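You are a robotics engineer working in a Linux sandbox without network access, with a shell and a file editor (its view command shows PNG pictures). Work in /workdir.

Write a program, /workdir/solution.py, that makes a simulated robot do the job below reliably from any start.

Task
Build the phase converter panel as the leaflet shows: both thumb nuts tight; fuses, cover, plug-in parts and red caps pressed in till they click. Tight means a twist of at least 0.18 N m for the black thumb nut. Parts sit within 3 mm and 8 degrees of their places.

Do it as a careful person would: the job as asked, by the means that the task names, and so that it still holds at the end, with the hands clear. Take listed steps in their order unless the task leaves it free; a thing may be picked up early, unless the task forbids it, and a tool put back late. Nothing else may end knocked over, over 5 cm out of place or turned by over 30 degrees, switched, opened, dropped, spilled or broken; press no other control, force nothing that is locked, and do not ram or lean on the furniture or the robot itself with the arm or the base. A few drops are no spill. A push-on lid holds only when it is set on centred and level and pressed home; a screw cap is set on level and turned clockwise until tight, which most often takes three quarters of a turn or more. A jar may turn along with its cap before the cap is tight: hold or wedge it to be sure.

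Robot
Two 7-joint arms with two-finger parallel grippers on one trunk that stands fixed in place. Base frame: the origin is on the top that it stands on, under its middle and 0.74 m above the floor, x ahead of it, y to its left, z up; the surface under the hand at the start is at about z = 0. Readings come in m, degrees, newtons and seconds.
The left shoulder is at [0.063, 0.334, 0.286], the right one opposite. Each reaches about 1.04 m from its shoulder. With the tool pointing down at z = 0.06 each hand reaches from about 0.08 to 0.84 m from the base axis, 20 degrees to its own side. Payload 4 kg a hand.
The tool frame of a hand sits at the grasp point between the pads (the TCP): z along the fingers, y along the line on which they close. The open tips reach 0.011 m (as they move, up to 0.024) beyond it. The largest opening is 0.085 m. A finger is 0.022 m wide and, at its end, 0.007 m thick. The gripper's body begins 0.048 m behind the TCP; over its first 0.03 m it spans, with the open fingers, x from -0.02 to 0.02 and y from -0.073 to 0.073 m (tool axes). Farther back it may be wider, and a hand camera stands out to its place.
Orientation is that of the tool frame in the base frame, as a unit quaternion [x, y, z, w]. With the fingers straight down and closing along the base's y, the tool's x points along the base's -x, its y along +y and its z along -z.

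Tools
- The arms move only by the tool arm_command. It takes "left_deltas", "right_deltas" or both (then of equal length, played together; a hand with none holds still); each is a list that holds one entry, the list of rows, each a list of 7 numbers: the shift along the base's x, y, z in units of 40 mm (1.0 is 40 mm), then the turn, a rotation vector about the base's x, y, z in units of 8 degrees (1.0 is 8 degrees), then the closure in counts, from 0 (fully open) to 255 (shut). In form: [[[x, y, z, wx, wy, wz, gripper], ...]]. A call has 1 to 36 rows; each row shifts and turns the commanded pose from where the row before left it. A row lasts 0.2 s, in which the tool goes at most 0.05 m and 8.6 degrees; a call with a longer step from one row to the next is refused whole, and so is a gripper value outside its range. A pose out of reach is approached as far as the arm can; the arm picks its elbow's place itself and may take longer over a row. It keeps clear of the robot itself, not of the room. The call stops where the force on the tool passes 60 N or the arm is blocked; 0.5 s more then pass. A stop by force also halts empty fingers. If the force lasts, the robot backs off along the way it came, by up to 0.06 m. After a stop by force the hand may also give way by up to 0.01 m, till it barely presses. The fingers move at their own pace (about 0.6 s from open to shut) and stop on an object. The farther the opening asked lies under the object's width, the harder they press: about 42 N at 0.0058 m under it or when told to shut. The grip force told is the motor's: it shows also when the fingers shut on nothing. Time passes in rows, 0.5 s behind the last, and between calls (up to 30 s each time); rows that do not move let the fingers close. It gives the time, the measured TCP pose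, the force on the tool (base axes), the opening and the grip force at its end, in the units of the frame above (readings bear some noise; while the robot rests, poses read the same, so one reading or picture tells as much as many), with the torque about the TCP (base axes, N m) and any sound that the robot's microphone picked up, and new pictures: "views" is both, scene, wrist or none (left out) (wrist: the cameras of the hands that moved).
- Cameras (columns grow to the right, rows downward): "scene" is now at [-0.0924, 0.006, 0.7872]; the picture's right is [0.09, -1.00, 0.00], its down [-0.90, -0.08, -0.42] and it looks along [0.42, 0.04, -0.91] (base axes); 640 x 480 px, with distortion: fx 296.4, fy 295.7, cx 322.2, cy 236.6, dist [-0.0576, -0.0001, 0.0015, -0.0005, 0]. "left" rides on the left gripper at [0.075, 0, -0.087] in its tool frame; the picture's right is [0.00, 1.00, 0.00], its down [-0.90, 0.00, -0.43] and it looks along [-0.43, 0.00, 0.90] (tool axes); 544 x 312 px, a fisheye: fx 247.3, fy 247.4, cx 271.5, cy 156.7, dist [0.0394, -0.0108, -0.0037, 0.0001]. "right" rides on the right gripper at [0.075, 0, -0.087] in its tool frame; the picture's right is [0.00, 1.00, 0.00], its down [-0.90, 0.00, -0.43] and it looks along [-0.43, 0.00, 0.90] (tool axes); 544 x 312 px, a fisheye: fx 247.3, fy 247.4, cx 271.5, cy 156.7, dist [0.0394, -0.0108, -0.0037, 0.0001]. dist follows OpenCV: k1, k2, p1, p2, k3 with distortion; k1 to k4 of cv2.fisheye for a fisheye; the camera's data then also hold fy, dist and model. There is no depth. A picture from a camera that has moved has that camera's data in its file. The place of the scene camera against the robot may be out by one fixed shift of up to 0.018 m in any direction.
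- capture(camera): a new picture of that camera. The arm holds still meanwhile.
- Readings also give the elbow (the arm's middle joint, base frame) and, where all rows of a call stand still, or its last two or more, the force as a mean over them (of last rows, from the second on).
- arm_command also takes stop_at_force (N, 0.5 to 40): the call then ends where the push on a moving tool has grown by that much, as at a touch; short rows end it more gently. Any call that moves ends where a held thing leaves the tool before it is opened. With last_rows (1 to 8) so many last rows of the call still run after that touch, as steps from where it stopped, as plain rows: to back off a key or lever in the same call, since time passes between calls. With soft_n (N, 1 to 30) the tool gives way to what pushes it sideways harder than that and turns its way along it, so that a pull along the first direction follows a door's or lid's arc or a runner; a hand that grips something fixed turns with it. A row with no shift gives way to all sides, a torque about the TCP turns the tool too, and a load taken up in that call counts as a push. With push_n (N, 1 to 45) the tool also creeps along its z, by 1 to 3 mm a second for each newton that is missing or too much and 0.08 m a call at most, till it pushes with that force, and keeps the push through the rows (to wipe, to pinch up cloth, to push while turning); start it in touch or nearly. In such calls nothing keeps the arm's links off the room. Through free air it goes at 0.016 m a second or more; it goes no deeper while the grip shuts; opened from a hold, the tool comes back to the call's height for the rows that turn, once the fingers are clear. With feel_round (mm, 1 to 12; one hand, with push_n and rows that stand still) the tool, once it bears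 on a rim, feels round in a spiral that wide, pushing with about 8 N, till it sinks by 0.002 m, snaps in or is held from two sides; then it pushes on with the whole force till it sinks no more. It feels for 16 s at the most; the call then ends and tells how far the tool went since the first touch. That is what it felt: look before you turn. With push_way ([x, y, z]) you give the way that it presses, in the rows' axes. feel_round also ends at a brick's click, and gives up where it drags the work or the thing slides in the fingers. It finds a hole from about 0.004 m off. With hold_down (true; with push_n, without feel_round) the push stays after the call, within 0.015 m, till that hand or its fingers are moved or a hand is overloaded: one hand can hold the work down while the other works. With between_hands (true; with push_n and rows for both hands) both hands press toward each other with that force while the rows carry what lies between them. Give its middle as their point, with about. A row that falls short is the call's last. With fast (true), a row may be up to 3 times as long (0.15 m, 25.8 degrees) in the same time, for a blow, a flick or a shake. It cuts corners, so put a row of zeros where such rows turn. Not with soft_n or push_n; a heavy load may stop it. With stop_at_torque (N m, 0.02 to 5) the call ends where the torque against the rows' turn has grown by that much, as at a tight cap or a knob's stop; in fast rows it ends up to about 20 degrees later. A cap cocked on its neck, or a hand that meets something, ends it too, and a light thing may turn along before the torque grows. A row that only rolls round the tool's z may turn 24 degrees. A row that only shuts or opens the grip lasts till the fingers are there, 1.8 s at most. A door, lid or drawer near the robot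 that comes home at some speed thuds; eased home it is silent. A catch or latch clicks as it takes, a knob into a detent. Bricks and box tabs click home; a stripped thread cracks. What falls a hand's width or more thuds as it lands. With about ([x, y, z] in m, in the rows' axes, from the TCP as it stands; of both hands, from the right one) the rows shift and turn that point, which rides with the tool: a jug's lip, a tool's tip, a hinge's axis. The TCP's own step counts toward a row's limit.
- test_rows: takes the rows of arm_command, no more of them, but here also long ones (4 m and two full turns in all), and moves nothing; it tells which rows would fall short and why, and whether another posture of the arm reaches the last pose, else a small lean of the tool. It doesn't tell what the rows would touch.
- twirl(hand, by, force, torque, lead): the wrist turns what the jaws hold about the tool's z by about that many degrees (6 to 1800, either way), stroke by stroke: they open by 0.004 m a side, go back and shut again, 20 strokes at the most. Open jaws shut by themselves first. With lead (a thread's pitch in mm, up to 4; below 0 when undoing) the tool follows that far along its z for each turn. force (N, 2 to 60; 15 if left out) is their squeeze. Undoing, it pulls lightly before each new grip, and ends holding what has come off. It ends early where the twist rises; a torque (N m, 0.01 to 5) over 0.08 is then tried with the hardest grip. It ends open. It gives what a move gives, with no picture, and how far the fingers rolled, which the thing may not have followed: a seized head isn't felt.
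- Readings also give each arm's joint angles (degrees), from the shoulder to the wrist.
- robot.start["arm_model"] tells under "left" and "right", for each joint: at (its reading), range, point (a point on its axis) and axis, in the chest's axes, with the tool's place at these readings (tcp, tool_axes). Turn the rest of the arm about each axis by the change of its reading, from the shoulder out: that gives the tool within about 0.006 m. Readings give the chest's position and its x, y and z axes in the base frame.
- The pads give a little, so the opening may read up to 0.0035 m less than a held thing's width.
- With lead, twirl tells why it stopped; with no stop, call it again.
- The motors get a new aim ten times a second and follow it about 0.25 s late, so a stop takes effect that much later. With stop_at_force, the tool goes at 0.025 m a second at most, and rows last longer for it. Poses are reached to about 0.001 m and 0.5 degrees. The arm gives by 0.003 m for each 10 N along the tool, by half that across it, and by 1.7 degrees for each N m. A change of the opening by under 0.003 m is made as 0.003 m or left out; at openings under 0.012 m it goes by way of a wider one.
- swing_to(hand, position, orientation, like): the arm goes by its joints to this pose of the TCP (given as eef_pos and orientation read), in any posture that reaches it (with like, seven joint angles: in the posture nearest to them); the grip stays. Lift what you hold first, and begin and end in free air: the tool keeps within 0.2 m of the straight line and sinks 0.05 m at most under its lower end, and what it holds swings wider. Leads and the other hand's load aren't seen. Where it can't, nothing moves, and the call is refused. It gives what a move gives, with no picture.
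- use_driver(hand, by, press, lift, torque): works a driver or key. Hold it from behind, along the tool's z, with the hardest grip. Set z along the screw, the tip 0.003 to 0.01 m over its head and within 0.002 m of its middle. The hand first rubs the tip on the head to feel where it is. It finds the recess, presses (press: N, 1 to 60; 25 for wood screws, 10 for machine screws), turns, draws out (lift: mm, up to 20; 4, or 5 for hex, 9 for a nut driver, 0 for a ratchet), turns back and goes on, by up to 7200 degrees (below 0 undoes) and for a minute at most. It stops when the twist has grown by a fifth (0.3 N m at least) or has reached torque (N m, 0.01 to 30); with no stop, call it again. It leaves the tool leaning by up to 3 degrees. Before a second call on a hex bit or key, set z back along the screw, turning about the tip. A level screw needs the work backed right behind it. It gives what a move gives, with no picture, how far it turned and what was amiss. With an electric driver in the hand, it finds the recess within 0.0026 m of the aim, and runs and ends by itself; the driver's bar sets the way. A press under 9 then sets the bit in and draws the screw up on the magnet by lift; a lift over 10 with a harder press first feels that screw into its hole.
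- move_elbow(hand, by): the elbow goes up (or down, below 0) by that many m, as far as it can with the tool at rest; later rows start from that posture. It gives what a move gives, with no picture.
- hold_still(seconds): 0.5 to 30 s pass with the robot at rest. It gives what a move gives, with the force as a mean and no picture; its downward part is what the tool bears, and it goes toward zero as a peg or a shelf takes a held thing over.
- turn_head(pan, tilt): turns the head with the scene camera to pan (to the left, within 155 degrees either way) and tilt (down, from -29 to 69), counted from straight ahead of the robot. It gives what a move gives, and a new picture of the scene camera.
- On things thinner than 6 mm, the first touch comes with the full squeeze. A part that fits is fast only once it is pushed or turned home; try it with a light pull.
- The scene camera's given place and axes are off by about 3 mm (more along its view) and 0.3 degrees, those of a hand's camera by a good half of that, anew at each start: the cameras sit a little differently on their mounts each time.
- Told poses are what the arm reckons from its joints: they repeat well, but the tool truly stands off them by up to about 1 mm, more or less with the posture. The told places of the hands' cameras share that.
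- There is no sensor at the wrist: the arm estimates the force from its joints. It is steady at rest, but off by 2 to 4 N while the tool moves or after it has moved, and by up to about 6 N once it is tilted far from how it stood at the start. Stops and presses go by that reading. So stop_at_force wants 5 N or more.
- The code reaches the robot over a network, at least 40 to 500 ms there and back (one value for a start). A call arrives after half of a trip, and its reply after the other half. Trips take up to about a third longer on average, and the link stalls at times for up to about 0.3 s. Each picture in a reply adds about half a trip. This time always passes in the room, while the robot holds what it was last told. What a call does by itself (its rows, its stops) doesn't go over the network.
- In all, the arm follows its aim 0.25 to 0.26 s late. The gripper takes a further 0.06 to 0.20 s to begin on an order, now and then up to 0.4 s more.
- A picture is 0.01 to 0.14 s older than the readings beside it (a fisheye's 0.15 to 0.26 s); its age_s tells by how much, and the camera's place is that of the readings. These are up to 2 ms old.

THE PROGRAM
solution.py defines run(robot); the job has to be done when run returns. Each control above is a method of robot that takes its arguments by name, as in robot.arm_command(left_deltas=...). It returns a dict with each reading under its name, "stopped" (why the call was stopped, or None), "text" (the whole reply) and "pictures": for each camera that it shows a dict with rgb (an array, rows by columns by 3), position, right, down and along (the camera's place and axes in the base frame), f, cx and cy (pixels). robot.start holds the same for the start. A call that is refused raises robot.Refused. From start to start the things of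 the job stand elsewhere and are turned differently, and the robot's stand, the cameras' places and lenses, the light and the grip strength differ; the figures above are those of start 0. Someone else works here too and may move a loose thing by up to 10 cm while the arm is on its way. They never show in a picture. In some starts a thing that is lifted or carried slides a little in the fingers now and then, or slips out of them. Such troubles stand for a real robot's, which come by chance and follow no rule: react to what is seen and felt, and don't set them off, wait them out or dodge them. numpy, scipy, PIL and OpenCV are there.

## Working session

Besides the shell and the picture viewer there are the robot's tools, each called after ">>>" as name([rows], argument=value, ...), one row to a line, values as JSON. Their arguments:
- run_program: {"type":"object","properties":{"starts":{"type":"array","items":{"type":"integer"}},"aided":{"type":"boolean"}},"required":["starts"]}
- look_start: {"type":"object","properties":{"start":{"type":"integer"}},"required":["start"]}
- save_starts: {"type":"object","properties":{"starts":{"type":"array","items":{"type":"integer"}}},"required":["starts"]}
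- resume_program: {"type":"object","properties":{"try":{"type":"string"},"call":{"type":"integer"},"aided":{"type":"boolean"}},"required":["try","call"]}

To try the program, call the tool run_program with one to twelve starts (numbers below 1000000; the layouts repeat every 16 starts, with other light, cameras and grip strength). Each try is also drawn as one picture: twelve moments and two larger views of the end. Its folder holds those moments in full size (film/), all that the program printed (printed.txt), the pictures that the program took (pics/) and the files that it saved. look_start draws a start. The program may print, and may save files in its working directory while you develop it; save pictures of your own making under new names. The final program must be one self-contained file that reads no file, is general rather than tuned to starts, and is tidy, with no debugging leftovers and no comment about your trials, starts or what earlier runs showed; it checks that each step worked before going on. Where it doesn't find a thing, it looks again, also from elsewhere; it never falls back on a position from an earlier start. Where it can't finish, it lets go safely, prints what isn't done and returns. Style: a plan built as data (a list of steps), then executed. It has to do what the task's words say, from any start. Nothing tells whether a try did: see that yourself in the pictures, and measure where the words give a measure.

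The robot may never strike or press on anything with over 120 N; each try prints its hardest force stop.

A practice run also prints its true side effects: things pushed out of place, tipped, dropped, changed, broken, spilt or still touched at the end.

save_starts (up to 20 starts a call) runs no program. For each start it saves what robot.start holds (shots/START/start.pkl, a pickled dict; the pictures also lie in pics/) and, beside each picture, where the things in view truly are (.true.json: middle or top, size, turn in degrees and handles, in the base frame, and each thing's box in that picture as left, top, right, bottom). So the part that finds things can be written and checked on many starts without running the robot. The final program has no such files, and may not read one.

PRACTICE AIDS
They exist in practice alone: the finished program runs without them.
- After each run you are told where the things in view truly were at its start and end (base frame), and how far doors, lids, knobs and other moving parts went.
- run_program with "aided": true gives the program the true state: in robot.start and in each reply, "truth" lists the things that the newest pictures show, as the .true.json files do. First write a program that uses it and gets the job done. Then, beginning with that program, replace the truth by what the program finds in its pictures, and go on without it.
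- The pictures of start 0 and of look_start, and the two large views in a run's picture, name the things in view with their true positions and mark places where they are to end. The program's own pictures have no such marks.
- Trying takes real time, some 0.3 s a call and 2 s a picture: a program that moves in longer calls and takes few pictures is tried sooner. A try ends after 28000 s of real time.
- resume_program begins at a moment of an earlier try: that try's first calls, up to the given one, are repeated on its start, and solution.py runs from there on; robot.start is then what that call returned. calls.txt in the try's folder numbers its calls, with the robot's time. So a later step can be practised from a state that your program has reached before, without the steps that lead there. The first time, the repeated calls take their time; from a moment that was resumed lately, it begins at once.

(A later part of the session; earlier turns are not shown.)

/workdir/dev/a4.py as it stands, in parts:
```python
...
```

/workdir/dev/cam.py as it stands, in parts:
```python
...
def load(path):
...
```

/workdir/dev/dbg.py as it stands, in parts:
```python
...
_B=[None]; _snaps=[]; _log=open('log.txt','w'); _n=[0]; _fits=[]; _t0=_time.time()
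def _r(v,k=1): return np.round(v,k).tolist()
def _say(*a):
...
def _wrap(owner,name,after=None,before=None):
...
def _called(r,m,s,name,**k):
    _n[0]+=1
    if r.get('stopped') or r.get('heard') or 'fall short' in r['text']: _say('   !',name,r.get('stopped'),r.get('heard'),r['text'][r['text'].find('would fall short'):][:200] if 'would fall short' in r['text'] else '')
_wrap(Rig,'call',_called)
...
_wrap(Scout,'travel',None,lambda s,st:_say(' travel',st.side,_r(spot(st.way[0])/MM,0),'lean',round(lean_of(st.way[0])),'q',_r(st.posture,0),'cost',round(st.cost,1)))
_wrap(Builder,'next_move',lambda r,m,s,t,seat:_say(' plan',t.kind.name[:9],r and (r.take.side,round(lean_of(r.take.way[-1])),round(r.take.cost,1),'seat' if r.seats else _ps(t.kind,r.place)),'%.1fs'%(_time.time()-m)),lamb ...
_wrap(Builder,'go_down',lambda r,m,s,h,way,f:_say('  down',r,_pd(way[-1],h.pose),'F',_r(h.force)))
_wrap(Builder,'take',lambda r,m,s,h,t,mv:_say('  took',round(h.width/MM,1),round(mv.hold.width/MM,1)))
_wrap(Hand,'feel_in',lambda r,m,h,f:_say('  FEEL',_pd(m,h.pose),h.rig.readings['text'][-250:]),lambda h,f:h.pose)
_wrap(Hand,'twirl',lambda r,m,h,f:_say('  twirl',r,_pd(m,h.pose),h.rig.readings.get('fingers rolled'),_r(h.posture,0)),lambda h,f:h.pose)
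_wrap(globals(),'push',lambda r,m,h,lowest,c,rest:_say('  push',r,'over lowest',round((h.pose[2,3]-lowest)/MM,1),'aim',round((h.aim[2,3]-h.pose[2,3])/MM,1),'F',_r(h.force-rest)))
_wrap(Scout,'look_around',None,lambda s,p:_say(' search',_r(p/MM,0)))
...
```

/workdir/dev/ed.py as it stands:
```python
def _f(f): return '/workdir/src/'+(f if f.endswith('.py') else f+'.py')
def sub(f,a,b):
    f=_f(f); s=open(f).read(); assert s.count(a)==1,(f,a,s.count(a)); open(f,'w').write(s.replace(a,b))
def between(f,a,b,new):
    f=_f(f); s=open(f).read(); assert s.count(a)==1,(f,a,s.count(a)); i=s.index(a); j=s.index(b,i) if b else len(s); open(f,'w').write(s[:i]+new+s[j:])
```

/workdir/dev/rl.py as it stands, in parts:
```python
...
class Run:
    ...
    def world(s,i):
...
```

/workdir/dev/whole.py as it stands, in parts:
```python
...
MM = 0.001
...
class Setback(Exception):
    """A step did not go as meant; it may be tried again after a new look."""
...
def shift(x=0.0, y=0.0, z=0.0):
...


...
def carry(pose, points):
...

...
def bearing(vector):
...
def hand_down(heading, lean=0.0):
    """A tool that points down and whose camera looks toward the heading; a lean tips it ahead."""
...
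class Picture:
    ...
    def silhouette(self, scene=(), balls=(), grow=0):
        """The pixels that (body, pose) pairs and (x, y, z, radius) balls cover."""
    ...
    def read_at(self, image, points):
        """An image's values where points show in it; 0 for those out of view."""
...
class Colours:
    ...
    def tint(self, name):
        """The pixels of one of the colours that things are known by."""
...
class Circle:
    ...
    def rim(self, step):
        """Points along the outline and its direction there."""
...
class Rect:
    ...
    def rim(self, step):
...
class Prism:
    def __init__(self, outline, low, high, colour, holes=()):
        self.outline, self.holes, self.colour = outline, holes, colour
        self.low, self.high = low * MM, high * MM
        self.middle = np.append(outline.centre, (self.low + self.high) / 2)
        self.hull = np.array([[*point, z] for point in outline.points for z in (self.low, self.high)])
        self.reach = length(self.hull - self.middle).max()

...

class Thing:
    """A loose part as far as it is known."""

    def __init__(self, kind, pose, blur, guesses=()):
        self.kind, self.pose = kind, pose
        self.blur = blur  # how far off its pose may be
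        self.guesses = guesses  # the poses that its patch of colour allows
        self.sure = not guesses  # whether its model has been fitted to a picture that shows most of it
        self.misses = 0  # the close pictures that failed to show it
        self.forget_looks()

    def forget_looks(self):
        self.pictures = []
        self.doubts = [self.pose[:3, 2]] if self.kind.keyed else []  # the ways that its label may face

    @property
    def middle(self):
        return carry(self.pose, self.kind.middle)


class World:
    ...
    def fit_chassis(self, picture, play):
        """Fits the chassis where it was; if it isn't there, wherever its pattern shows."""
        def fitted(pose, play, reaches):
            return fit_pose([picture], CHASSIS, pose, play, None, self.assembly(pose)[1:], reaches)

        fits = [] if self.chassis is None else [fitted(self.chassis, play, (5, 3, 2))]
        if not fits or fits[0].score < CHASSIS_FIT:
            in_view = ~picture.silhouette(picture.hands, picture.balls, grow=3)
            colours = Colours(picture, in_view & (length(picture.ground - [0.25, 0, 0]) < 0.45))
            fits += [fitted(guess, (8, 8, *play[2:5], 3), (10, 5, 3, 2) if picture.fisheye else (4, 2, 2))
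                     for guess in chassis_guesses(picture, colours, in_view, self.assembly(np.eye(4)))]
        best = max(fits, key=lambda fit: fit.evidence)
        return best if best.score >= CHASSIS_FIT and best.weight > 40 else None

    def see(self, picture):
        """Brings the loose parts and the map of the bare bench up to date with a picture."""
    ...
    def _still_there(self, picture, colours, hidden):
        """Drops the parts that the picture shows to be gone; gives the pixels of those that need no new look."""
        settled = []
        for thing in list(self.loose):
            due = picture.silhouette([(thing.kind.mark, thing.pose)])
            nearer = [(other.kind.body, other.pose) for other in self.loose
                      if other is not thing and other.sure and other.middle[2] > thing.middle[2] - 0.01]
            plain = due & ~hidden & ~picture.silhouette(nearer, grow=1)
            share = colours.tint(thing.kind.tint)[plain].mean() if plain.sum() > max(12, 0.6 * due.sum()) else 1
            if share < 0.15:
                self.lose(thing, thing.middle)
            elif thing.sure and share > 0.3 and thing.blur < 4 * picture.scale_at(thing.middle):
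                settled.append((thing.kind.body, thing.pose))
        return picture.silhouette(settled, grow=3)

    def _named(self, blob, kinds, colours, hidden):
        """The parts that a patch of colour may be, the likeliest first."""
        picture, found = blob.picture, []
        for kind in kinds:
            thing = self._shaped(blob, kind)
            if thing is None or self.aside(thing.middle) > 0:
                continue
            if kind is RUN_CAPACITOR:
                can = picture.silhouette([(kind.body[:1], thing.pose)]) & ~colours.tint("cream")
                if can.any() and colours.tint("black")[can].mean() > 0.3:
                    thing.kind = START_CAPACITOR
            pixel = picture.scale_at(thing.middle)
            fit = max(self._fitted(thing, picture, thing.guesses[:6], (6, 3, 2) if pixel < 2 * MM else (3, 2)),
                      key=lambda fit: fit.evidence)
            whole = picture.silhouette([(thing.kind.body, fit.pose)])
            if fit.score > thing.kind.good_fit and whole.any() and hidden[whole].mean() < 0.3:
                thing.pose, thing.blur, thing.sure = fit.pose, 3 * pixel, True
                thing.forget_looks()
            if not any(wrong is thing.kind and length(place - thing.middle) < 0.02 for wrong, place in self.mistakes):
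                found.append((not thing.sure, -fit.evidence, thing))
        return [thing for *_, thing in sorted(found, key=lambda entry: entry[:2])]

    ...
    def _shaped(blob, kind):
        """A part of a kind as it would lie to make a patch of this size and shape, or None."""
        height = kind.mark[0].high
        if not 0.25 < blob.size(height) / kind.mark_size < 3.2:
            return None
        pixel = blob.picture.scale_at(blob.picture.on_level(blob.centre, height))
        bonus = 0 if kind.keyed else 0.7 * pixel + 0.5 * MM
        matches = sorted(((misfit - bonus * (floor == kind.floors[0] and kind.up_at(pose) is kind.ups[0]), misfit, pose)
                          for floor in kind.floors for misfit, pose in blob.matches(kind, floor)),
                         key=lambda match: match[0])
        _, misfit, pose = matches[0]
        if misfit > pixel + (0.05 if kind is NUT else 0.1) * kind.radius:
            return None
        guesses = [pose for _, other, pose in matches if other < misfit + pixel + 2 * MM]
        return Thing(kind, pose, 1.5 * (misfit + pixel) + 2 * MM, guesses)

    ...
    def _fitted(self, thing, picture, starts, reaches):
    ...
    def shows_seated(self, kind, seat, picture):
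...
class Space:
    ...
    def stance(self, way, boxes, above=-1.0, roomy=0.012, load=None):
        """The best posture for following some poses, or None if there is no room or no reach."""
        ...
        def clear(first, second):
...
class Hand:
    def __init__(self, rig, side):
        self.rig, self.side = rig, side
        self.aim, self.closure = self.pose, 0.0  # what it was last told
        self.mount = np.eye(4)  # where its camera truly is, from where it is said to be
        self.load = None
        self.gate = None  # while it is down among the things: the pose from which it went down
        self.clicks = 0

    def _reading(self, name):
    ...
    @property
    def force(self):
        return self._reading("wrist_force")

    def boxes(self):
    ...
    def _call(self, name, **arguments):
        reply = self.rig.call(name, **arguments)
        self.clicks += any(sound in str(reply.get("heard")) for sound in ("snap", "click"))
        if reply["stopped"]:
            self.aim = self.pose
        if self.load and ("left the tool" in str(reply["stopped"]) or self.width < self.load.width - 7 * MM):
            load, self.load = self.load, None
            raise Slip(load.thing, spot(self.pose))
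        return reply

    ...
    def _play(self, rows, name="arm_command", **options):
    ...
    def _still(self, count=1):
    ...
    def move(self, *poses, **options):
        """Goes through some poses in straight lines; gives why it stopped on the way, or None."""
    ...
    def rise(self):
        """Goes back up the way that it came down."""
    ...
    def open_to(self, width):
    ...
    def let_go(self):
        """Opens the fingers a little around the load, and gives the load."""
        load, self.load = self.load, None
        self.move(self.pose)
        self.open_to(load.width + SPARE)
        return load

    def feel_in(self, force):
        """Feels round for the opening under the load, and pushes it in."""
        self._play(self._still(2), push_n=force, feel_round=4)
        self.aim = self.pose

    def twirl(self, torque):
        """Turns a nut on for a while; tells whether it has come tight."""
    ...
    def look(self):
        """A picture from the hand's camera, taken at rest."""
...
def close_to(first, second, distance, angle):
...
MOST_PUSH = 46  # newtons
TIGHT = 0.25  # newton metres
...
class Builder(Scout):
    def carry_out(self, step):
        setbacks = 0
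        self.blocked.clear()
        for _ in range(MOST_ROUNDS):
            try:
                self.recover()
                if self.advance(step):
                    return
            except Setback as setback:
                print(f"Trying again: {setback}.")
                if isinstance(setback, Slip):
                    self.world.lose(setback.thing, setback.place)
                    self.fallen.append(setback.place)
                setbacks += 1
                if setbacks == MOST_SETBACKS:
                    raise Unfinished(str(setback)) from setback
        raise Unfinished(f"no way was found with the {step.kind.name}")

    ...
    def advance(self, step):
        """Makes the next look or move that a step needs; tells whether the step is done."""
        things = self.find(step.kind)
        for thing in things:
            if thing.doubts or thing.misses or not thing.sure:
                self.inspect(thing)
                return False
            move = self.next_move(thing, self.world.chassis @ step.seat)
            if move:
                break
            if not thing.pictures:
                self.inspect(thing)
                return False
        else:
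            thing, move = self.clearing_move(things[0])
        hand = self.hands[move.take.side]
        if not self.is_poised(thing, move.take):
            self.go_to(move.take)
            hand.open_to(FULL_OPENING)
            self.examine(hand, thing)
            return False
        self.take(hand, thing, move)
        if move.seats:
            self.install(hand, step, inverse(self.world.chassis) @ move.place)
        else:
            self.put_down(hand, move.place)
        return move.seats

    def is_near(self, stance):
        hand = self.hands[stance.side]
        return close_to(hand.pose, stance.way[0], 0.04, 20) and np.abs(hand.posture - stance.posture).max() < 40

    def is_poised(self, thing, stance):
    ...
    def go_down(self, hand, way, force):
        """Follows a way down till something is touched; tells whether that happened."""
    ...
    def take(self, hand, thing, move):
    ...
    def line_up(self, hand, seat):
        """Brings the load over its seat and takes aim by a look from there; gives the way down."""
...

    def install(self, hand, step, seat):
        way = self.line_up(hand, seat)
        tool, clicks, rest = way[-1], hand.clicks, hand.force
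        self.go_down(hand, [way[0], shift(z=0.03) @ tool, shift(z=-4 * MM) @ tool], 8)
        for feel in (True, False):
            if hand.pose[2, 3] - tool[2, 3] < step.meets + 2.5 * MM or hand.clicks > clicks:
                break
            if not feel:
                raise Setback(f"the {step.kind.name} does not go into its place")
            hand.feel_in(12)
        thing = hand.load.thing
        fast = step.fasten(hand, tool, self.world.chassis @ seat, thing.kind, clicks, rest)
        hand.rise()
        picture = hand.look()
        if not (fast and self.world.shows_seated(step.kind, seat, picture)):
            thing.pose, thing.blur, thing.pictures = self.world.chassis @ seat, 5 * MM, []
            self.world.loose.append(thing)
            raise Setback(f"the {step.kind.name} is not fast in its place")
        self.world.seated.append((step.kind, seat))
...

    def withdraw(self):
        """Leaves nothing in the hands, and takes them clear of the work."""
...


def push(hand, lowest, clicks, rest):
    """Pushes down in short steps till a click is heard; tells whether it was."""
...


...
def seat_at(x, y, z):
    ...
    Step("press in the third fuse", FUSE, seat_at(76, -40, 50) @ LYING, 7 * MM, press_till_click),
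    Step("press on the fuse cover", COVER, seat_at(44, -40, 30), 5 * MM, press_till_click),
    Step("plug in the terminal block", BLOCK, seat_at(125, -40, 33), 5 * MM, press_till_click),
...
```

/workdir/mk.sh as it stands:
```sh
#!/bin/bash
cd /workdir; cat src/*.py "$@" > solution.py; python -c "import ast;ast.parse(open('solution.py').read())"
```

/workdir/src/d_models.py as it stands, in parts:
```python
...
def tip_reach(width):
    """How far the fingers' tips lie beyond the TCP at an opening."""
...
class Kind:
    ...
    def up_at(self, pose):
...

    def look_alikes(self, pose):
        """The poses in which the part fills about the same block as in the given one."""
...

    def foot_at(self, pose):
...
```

View /workdir/pics/a.png

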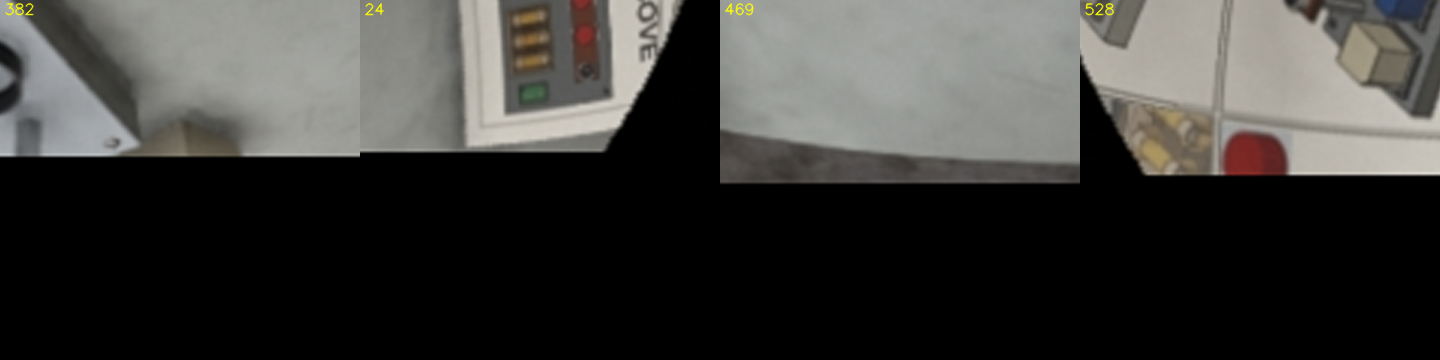

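```bash
cd /workdir/dev; python - <<'E'
from ed import *
sub('c_solids','''        self.hull = np.array([[*point, z] for point in outline.points for z in (self.low, self.high)])
''','''        rim = [*outline.points, *outline.rim(0.03)[0]] if np.ptp(outline.points) > 0.2 else outline.points
        self.hull = np.array([[*point, z] for point in rim for z in (self.low, self.high)])
''')
sub('h_world','''            due = picture.silhouette([(thing.kind.mark, thing.pose)])
            nearer = [(other.kind.body, other.pose) for other in self.loose
                      if other is not thing and other.sure and other.middle[2] > thing.middle[2] - 0.01]
            plain = due & ~hidden & ~picture.silhouette(nearer, grow=1)
            share = colours.tint(thing.kind.tint)[plain].mean() if plain.sum() > max(12, 0.6 * due.sum()) else 1
            if share < 0.15:
''','''            nearer = [(other.kind.body, other.pose) for other in self.loose
                      if other is not thing and other.sure and other.middle[2] > thing.middle[2] - 0.01]
            plain = ~hidden & ~picture.silhouette(nearer, grow=1)
            due = picture.silhouette([(thing.kind.mark, thing.pose)]) & plain
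            shown = due.sum() > 12 and picture.read_at(plain, carry(thing.pose, thing.kind.mark_points)).mean() > 0.6
            share = colours.tint(thing.kind.tint)[due].mean() if shown else 1
            if share < 0.12:
''')
sub('h_world','''            fit = max(self._fitted(thing, picture, thing.guesses[:6], (6, 3, 2) if pixel < 2 * MM else (3, 2)),
                      key=lambda fit: fit.evidence)
            whole = picture.silhouette([(thing.kind.body, fit.pose)])
            if fit.score > thing.kind.good_fit and whole.any() and hidden[whole].mean() < 0.3:
''','''            fit = best_of(kind, self._fitted(thing, picture, thing.guesses[:6], (6, 3, 2) if pixel < 2 * MM else (3, 2)))
            if fit.score > thing.kind.good_fit and picture.read_at(~hidden, carry(fit.pose, kind.points)).mean() > 0.7:
''')
sub('h_world','''        best = max(fits, key=lambda fit: fit.evidence)
        if best.score < (0.85''','''        best = best_of(kind, fits)
        if best.score < (0.85''')
sub('h_world','''class Thing:''','''def best_of(kind, fits):
    """The best of some fits; a part more often rests as it will on the chassis than otherwise."""
    return max(fits, key=lambda fit: fit.evidence + 0.15 * fit.weight * kind.rests_as_usual(fit.pose))


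class Thing:''')
sub('h_world','''        bonus = 0 if kind.keyed else 0.7 * pixel + 0.5 * MM
        matches = sorted(((misfit - bonus * (floor == kind.floors[0] and kind.up_at(pose) is kind.ups[0]), misfit, pose)
                          for floor in kind.floors for misfit, pose in blob.matches(kind, floor)),
                         key=lambda match: match[0])
        _, misfit, pose = matches[0]
''','''        matches = sorted((match for floor in kind.floors for match in blob.matches(kind, floor)),
                         key=lambda match: match[0] - (0.7 * pixel + 0.5 * MM) * kind.rests_as_usual(match[1]))
        misfit, pose = matches[0]
''')
sub('h_world','for _, other, pose in matches if','for other, pose in matches if')
sub('d_models','''    def look_alikes(self, pose):''','''    def rests_as_usual(self, pose):
        upright = self.up_at(pose) is self.ups[0] and abs(self.foot_at(pose) - self.floors[0]) < 5 * MM
        return upright and not self.keyed

    def look_alikes(self, pose):''')
between('m_builder','    def install(self, hand, step, seat):','    def withdraw','''    def enter(self, hand, step, seat):
        """Lowers the load into the mouth of its seat; gives the tool's pose once it is home."""
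        for _ in range(3):
            way = self.line_up(hand, seat)
            hand.note_rest()
            tool, mouth = way[-1], way[-1][2, 3] + step.meets + 2 * MM
            self.go_down(hand, [way[0], shift(z=0.03) @ tool, shift(z=-4 * MM) @ tool], 8)
            if hand.pose[2, 3] > mouth and not hand.clicked:
                hand.feel_in(12)
            if hand.pose[2, 3] < mouth or hand.clicked:
                return tool
            hand.rise()
        raise Setback(f"the {step.kind.name} does not go into its place")

    def install(self, hand, step, seat):
        tool = self.enter(hand, step, seat)
        thing = hand.load.thing
        thing.pose, thing.blur, thing.pictures = self.world.chassis @ seat, 5 * MM, []
        fast = step.fasten(hand, tool, thing)
        hand.rise()
        picture = hand.look()
        if not (fast and self.world.shows_seated(step.kind, seat, picture)):
            self.world.loose.append(thing)
            raise Setback(f"the {step.kind.name} is not fast in its place")
        self.world.seated.append((step.kind, seat))
        self.world.see(picture)

''')
between('m_builder','def push(hand',None,'''def push(hand, lowest):
    """Pushes down in short steps till a click is heard, but no lower than some height."""
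    while not hand.clicked and hand.push < MOST_PUSH and hand.pose[2, 3] > lowest:
        if hand.move(shift(z=-2.5 * MM) @ hand.aim) or hand.aim[2, 3] < lowest - 0.03:
            break


def press_till_click(hand, tool, thing):
    """Presses the load home; should it slide in the fingers, their tips press on its top."""
    push(hand, tool[2, 3] - 2.5 * MM)
    if not hand.clicked and hand.pose[2, 3] > tool[2, 3] + 2 * MM:
        hand.feel_in(MOST_PUSH - 6)
    hand.let_go()
    if not hand.clicked:
        top = carry(thing.pose, thing.kind.points)[:, 2].max() + tip_reach(0)
        tool = shift(*thing.middle[:2], top) @ hand_down(bearing(-tool[:3, 0]))
        hand.move(shift(z=0.03) @ hand.aim, shift(z=0.022) @ tool)
        hand.open_to(0)
        hand.move(shift(z=-3 * MM) @ tool, stop_at_force=8)
        push(hand, top - 3 * MM)
    return hand.clicked


def leave_standing(hand, tool, _thing):
    down = hand.pose[2, 3] - tool[2, 3] < 2.5 * MM
    hand.let_go()
    return down


def screw_tight(hand, tool, _thing):
    """Runs the nut down its stud; it is tight only if it has come all the way down."""
    hand.move(shift(z=-1.5 * MM) @ hand.aim)
    tight = any(hand.twirl(TIGHT) for _ in range(6))
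    hand.gate = shift(z=0.045) @ hand.aim
    return tight and hand.pose[2, 3] - tool[2, 3] < 3 * MM


''')
sub('k_rig','''        self.clicks = 0
''','''        self.note_rest()

    def note_rest(self):
        """From now on the push is counted from the present force, and a click is listened for."""
        self.resting_force, self.clicked = self._reading("wrist_force"), False
''')
sub('k_rig','''    def force(self):
        return self._reading("wrist_force")
''','''    def push(self):
        return (self._reading("wrist_force") - self.resting_force)[2]
''')
sub('k_rig','self.clicks += any(','self.clicked |= any(')
sub('k_rig','''        self._play(self._still(2), push_n=force, feel_round=4)
''','''        self.move(self.pose)
        self._play(self._still(2), push_n=force, feel_round=4)
''')
sub('n_plan','seat_at(44, -40, 30), 5 * MM','seat_at(44, -40, 30), 3 * MM')
sub('m_builder','''        hand = self.hands[move.take.side]
        if not self.is_poised(thing, move.take):
''','''        hand = self.hands[move.take.side]
        if not self.is_poised(thing, move.take):
            self.note_visit(move.take)
''')
sub('m_builder','''    def is_near(self, stance):''','''    def note_visit(self, stance):
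        """A stance that is come to time and again without taking the part is given up."""
        visit = stance.side, stance.way[-1]
        if sum(side == visit[0] and close_to(tool, visit[1], 0.015, 12) for side, tool in self.visited) >= 3:
            self.blocked.append(visit)
        self.visited.append(visit)

    def is_near(self, stance):''')
sub('m_builder','''        setbacks = 0
        self.blocked.clear()
''','''        setbacks, self.blocked, self.visited = 0, [], []
''')
s=open('dbg.py').read()
s=s.replace("'F',_r(h.force)))","'F',_r(h.push)))")
i=s.index("_wrap(globals(),'push'"); j=s.index('\n',i)
s=s[:i]+'''_tr=[]
_wrap(Hand,'move',lambda r,m,h,*a,**k:_tr.append((h.pose[2,3],h.push)))
_wrap(globals(),'push',lambda r,m,h,lowest:_say('  push',h.clicked,' '.join('%.1f:%.0f'%((z-lowest)/MM-2.5,f) for z,f in _tr[m-1:])),lambda *a:len(_tr))'''+s[j:]
s=s.replace("h.rig.readings['text'][-250:]","h.push").replace("def _r(v,k=1): return np.round(v,k).tolist()","def _r(v,k=1): return str(np.round(v,k).tolist()).replace('.0,',',').replace('.0]',']').replace(' ','')")
s=s.replace("r.get('stopped'),r.get('heard')","str(r.get('stopped'))[:110].replace('the force on the tool changed by as much as was asked; the commanded pose now l','TOUCH'),r.get('heard')").replace("round(r.take.cost,1)","_r(r.take.cost)")
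open('dbg.py','w').write(s)
E
python a4.py 16 | head -12; cd ..; ./mk.sh dev/dbg.py; cd dev; python t11.py 1 6 14
```

```text
6 +?fuse co[190, -414, 24] +clamp s[292, 356, 16] +?green t[424, -315, 14] +blue re[174, -240, 17] +red cap[147, 111, 8] +red cap[451, 458, 8] +red cap[443, 4, 8] +fuse[358, -315, 7] +fuse[483, -104, 7] +fuse[561, -252, 7] +white c[378, -199, 22] +run cap[101, 186, 43] +run cap[491, 290, 43] +thumb n[507, -1, 8] +thumb n[509, -343, 8]
9 ~fuse[555, -246, 7] ~thumb n[505, -334, 8]
11 ~?fuse co[176, -424, 24] ~blue re[176, -230, 17]
19 ~green t[422, -313, 10]
26 ~thumb n[507, -343, 8]
54 ~fuse co[176, -416, 23]
65 -fuse[358, -314, 7] -fuse[481, -104, 7] +fuse[397, -274, 7]
89 +fuse[195, 261, 7]
98 -fuse[195, 261, 7]
117 -fuse[559, -252, 7]
251 -fuse[397, -274, 7]
291 +fuse co[354, -455, 24]
1 14 fuse:R0  fuse:R0c3  fuse:R0  fuse :L0 R0  green:L0 L48 R0  blue :L0 L48 R0  white:L42 R0  run c:R0  start:L0 R0  run c:R0  clamp:L15[800,4s] L0  thumb:L0  thumb:R0  red c:L0  red c:L0  red c:L0 
6 8 fuse:L0  fuse:L0  fuse:L0  fuse :R0  green:R42 R0  blue :R42 L0  white:L0 L48 R0  run c:L0  start:L0  run c:L0  clamp:L0  thumb:L0  thumb:L0  red c:L0  red c:R0  red c:R15 L0 
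14 9 fuse:L0  fuse:R0c3  fuse:L0  fuse :L15c7[298,3s] L0  green:L0 L48 L0  blue :L48 L0  white:L42 L0  run c:L0  start:L0  run c:L15 L0  clamp:L0  thumb:L0  thumb:L0  red c:L0  red c:L15 L0  red c:L15 L0 
```

>>> run_program(starts=[19,2,8], aided=true)

```text
start 19: the program ran to its end; ended at 2141 s after 618 calls; force stops 0; side effects: pc nut0 is still touched; picture: runs/017_start19/film.png
truly, at the start (base frame, m): panel chassis middle [0.298, 0.017, 0.056], turned -91.0 degrees; run capacitor middle [0.101, 0.187, 0.044], turned 75.0 degrees; start capacitor middle [0.488, 0.156, 0.044], turned 160.0 degrees; run capacitor middle [0.489, 0.289, 0.044], turned -146.0 degrees; brown clamp strap middle [0.291, 0.356, 0.016], turned -80.0 degrees; red terminal cap middle [0.441, 0.005, 0.009], turned 12.0 degrees; red terminal cap middle [0.147, 0.112, 0.009], turned -31.0 degrees; red terminal cap middle [0.449, 0.455, 0.009], turned -180.0 degrees; black thumb nut middle [0.507, -0.342, 0.008], turned -116.0 degrees; black thumb nut middle [0.506, 0.0, 0.008], turned -115.0 degrees; white contactor middle [0.376, -0.197, 0.022], turned -63.0 degrees; blue start relay middle [0.174, -0.236, 0.017], turned 95.0 degrees; green terminal block middle [0.423, -0.313, 0.01], turned -119.0 degrees; cartridge fuse middle [0.481, -0.104, 0.007], turned 124.0 degrees; cartridge fuse middle [0.559, -0.251, 0.007], turned 166.0 degrees; cartridge fuse middle [0.357, -0.314, 0.007], turned -6.0 degrees
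truly, at the end (base frame, m): panel chassis middle [0.369, 0.127, 0.064], turned -43.0 degrees; run capacitor middle [0.361, 0.196, 0.079], turned -147.0 degrees; start capacitor middle [0.399, 0.161, 0.082], turned 28.0 degrees; run capacitor middle [0.437, 0.125, 0.085], turned 47.0 degrees; brown clamp strap middle [0.398, 0.161, 0.108], turned -43.0 degrees; red terminal cap middle [0.147, 0.112, 0.009], turned -31.0 degrees; red terminal cap middle [0.449, 0.455, 0.009], turned -180.0 degrees; black thumb nut middle [0.473, 0.092, 0.126], turned 39.0 degrees; black thumb nut middle [0.322, 0.233, 0.114], turned 80.0 degrees; white contactor middle [0.259, 0.174, 0.063], turned -43.0 degrees; blue start relay middle [0.307, 0.13, 0.062], turned -42.0 degrees; green terminal block middle [0.433, 0.012, 0.062], turned -43.0 degrees; orange fuse cover middle [0.373, 0.067, 0.064], turned 137.0 degrees; leaflet middle [0.649, 0.014, 0.133], turned -91.0 degrees; strap rest middle [0.285, 0.37, 0.006], turned -79.0 degrees; red hose plug middle [0.24, 0.654, 0.007], turned -137.0 degrees
seated 12, 85 pictures, 2312s real, cpu 223s
[368] Trying again: the run capacitor does not go into its place.
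[409] Trying again: the run capacitor does not go into its place.
[451] Trying again: the run capacitor does not go into its place.
[566] Trying again: the right arm has no free way.
[566] Trying again: the right arm has no free way.
[566] Trying again: the right arm has no free way.
[566] Trying again: the right arm has no free way.
[566] Trying again: the right arm has no free way.
[568] Trying again: the left arm has no free way.
[568] Trying again: the left arm has no free way.
[568] Trying again: the left arm has no free way.
[568] Trying again: the left arm has no free way.
[601] Trying again: the thumb nut is not fast in its place.
[611] Trying again: the right hand did not get where it was sent.
[613] Trying again: the right hand did not get where it was sent.
[613] Stopped, because the right hand did not get where it was sent. Not done: screw the second thumb nut tight; pre

start 2: the program ran to its end; ended at 2028 s after 631 calls; force stops 0; side effects: none; picture: runs/017_start2/film.png
truly, at the start (base frame, m): panel chassis middle [0.247, 0.103, 0.056], turned -122.0 degrees; run capacitor middle [0.453, 0.112, 0.044], turned -127.0 degrees; start capacitor middle [0.361, 0.532, 0.044], turned 69.0 degrees; run capacitor middle [0.398, 0.445, 0.044], turned -142.0 degrees; brown clamp strap middle [0.29, 0.447, 0.016], turned -90.0 degrees; red terminal cap middle [0.195, 0.338, 0.009], turned -114.0 degrees; red terminal cap middle [0.569, 0.48, 0.009], turned -157.0 degrees; red terminal cap middle [0.497, 0.542, 0.009], turned 139.0 degrees; black thumb nut middle [0.36, -0.394, 0.008], turned -164.0 degrees; black thumb nut middle [0.387, -0.291, 0.008], turned 150.0 degrees; white contactor middle [0.191, -0.16, 0.022],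 turned 32.0 degrees; blue start relay middle [0.459, -0.093, 0.017], turned -40.0 degrees; green terminal block middle [0.297, -0.274, 0.01], turned -95.0 degrees; cartridge fuse middle [0.379, -0.113, 0.007], turned 76.0 degrees; cartridge fuse middle [0.488, -0.336, 0.007], turned -140.0 degrees; cartridge fuse middle [0.441, -0.233, 0.007], turned -165.0 degrees
truly, at the end (base frame, m): panel chassis middle [0.32, 0.123, 0.056], turned -96.0 degrees; run capacitor middle [0.371, 0.17, 0.074], turned 105.0 degrees; start capacitor middle [0.365, 0.118, 0.074], turned 93.0 degrees; run capacitor middle [0.36, 0.066, 0.074], turned -116.0 degrees; brown clamp strap middle [0.365, 0.117, 0.1], turned 84.0 degrees; red terminal cap middle [0.195, 0.338, 0.009], turned -114.0 degrees; red terminal cap middle [0.569, 0.48, 0.009], turned -157.0 degrees; red terminal cap middle [0.497, 0.542, 0.009], turned 139.0 degrees; black thumb nut middle [0.355, 0.015, 0.112], turned -159.0 degrees; black thumb nut middle [0.376, 0.221, 0.113], turned 130.0 degrees; white contactor middle [0.292, 0.238, 0.061], turned -96.0 degrees; blue start relay middle [0.285, 0.175, 0.057], turned -96.0 degrees; green terminal block middle [0.267, 0.002, 0.047], turned -96.0 degrees; orange fuse cover middle [0.276, 0.083, 0.054], turned 84.0 degrees; brass foot plate middle [0.08, -0.67, 0.008], turned -90.0 degrees; brass thumb nut middle [0.195, -0.669, 0.007], turned 90.0 degrees
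seated 12, 124 pictures, 1936s real, cpu 158s
[306] Trying again: the robot refused a call: it found no way there; nothing moved.
[465] Trying again: the thumb nut is not fast in its place.
[475] Trying again: the right hand did not get where it was sent.
[476] Trying again: the thumb nut slipped out of the fingers.
[605] Trying again: the left arm has no free way.
[605] Trying again: the left arm has no free way.
[605] Trying again: the left arm has no free way.
[605] Trying again: the left arm has no free way.
[630] Trying again: the left arm has no free way.
[630] Trying again: the left arm has no free way.
[630] Trying again: the left arm has no free way.
[630] Trying again: the left arm has no free way.
[630] Trying again: the left arm has no free way.
[630] Stopped, because the left arm has no free way. Not done: screw the second thumb nut tight; press on the first

start 8: the program ran to its end; ended at 851 s after 344 calls; force stops 0; side effects: none; picture: runs/017_start8/film.png
truly, at the start (base frame, m): panel chassis middle [0.322, -0.001, 0.056], turned -89.0 degrees; run capacitor middle [0.539, 0.387, 0.044], turned 123.0 degrees; start capacitor middle [0.512, 0.197, 0.044], turned -24.0 degrees; run capacitor middle [0.347, 0.442, 0.044], turned -90.0 degrees; brown clamp strap middle [0.328, 0.286, 0.016], turned -82.0 degrees; red terminal cap middle [0.057, 0.136, 0.009], turned -26.0 degrees; red terminal cap middle [0.203, 0.055, 0.009], turned -96.0 degrees; red terminal cap middle [0.467, 0.291, 0.009], turned -21.0 degrees; black thumb nut middle [0.471, -0.145, 0.008], turned 176.0 degrees; black thumb nut middle [0.447, -0.207, 0.008], turned 14.0 degrees; white contactor middle [0.474, -0.487, 0.022], turned -8.0 degrees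; blue start relay middle [0.498, -0.041, 0.017], turned -22.0 degrees; green terminal block middle [0.41, -0.302, 0.01], turned 147.0 degrees; cartridge fuse middle [0.14, 0.013, 0.007], turned 166.0 degrees; cartridge fuse middle [0.367, -0.214, 0.007], turned 30.0 degrees; cartridge fuse middle [0.327, -0.352, 0.007], turned -116.0 degrees
truly, at the end (base frame, m): panel chassis middle [0.322, -0.001, 0.056], turned -89.0 degrees; run capacitor middle [0.539, 0.387, 0.044], turned 123.0 degrees; start capacitor middle [0.512, 0.197, 0.044], turned -24.0 degrees; run capacitor middle [0.347, 0.442, 0.044], turned -90.0 degrees; brown clamp strap middle [0.328, 0.286, 0.016], turned -82.0 degrees; red terminal cap middle [0.057, 0.136, 0.009], turned -26.0 degrees; red terminal cap middle [0.203, 0.055, 0.009], turned -96.0 degrees; red terminal cap middle [0.467, 0.291, 0.009], turned -21.0 degrees; black thumb nut middle [0.471, -0.145, 0.008], turned 176.0 degrees; black thumb nut middle [0.447, -0.207, 0.008], turned 14.0 degrees; white contactor middle [0.546, -0.279, 0.022], turned -53.0 degrees; blue start relay middle [0.281, 0.046, 0.056], turned -89.0 degrees; green terminal block middle [0.283, -0.126, 0.047], turned -89.0 degrees; orange fuse cover middle [0.282, -0.045, 0.054], turned -89.0 degrees; brass thumb nut middle [0.195, -0.713, 0.007], turned 90.0 degrees; red hose plug middle [0.24, 0.654, 0.007], turned -137.0 degrees
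seated 6, 51 pictures, 744s real, cpu 58s
[280] Trying again: the white contactor slipped out of the fingers.
[296] Trying again: the robot refused a call: it found no way there; nothing moved.
[296] Trying again: the robot refused a call: it found no way there; nothing moved.
[296] Trying again: the robot refused a call: it found no way there; nothing moved.
[296] Trying again: the robot refused a call: it found no way there; nothing moved.
[296] Trying again: the robot refused a call: it found no way there; nothing moved.
[296] Trying again: the robot refused a call: it found no way there; nothing moved.
[296] Trying again: the robot refused a call: it found no way there; nothing moved.
[296] Trying again: the robot refused a call: it found no way there; nothing moved.
[296] Trying again: the robot refused a call: it found no way there; nothing moved.
[296] Trying again: the robot refused a call: it found no way there; nothing moved.
[322] Trying again: the robot refused a call: it found no way there; nothing moved.
[322] Stopped, because the robot refused a call: it found no way there; nothing moved. Not done: plug in the contact
```

```bash
cd /workdir; ls runs | tail -4; grep -n -E "==|##" runs/017_start19/log.txt | cut -c1-130 | head -50
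```

```text
016_start3
017_start19
017_start2
017_start8
20:[24|108] == press in the first fuse 81s
35:[46|154] ## Done: press in the first fuse.
36:[46|154] == press in the second fuse 122s
51:[70|206] ## Done: press in the second fuse.
52:[70|206] == press in the third fuse 176s
82:[113|305] ## Done: press in the third fuse.
83:[113|305] == press on the fuse cover 262s
116:[156|406] ## Done: press on the fuse cover.
117:[156|406] == plug in the terminal block 349s
153:[219|557] ## Done: plug in the terminal block.
154:[219|557] == plug in the relay 479s
181:[269|682] ## Done: plug in the relay.
182:[269|682] == plug in the contactor 582s
221:[335|849] ## Done: plug in the contactor.
222:[335|849] == stand the first run capacitor in its ring 722s
248:[368|967] ## Trying again: the run capacitor does not go into its place.
277:[409|1096] ## Trying again: the run capacitor does not go into its place.
306:[451|1239] ## Trying again: the run capacitor does not go into its place.
323:[478|1298] ## Done: stand the first run capacitor in its ring.
324:[478|1298] == stand the start capacitor in its ring 1224s
337:[498|1346] ## Done: stand the start capacitor in its ring.
338:[498|1346] == stand the second run capacitor in its ring 1261s
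352:[520|1403] ## Done: stand the second run capacitor in its ring.
353:[520|1403] == lay the strap over the capacitors 1297s
367:[544|1462] ## Done: lay the strap over the capacitors.
368:[544|1462] == screw the first thumb nut tight 1334s
387:[566|1753] ## Done: screw the first thumb nut tight.
388:[566|1753] == screw the second thumb nut tight 1672s
391:[566|1753] ## Trying again: the right arm has no free way.
394:[566|1753] ## Trying again: the right arm has no free way.
397:[566|1753] ## Trying again: the right arm has no free way.
400:[566|1753] ## Trying again: the right arm has no free way.
403:[566|1753] ## Trying again: the right arm has no free way.
407:[568|1793] ## Trying again: the left arm has no free way.
410:[568|1793] ## Trying again: the left arm has no free way.
413:[568|1793] ## Trying again: the left arm has no free way.
416:[568|1793] ## Trying again: the left arm has no free way.
442:[601|2078] ## Trying again: the thumb nut is not fast in its place.
450:[611|2100] ## Trying again: the right hand did not get where it was sent.
452:[613|2116] ## Trying again: the right hand did not get where it was sent.
453:[613|2116] ## Stopped, because the right hand did not get where it was sent. Not done: screw the second thumb nut tight; press
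```

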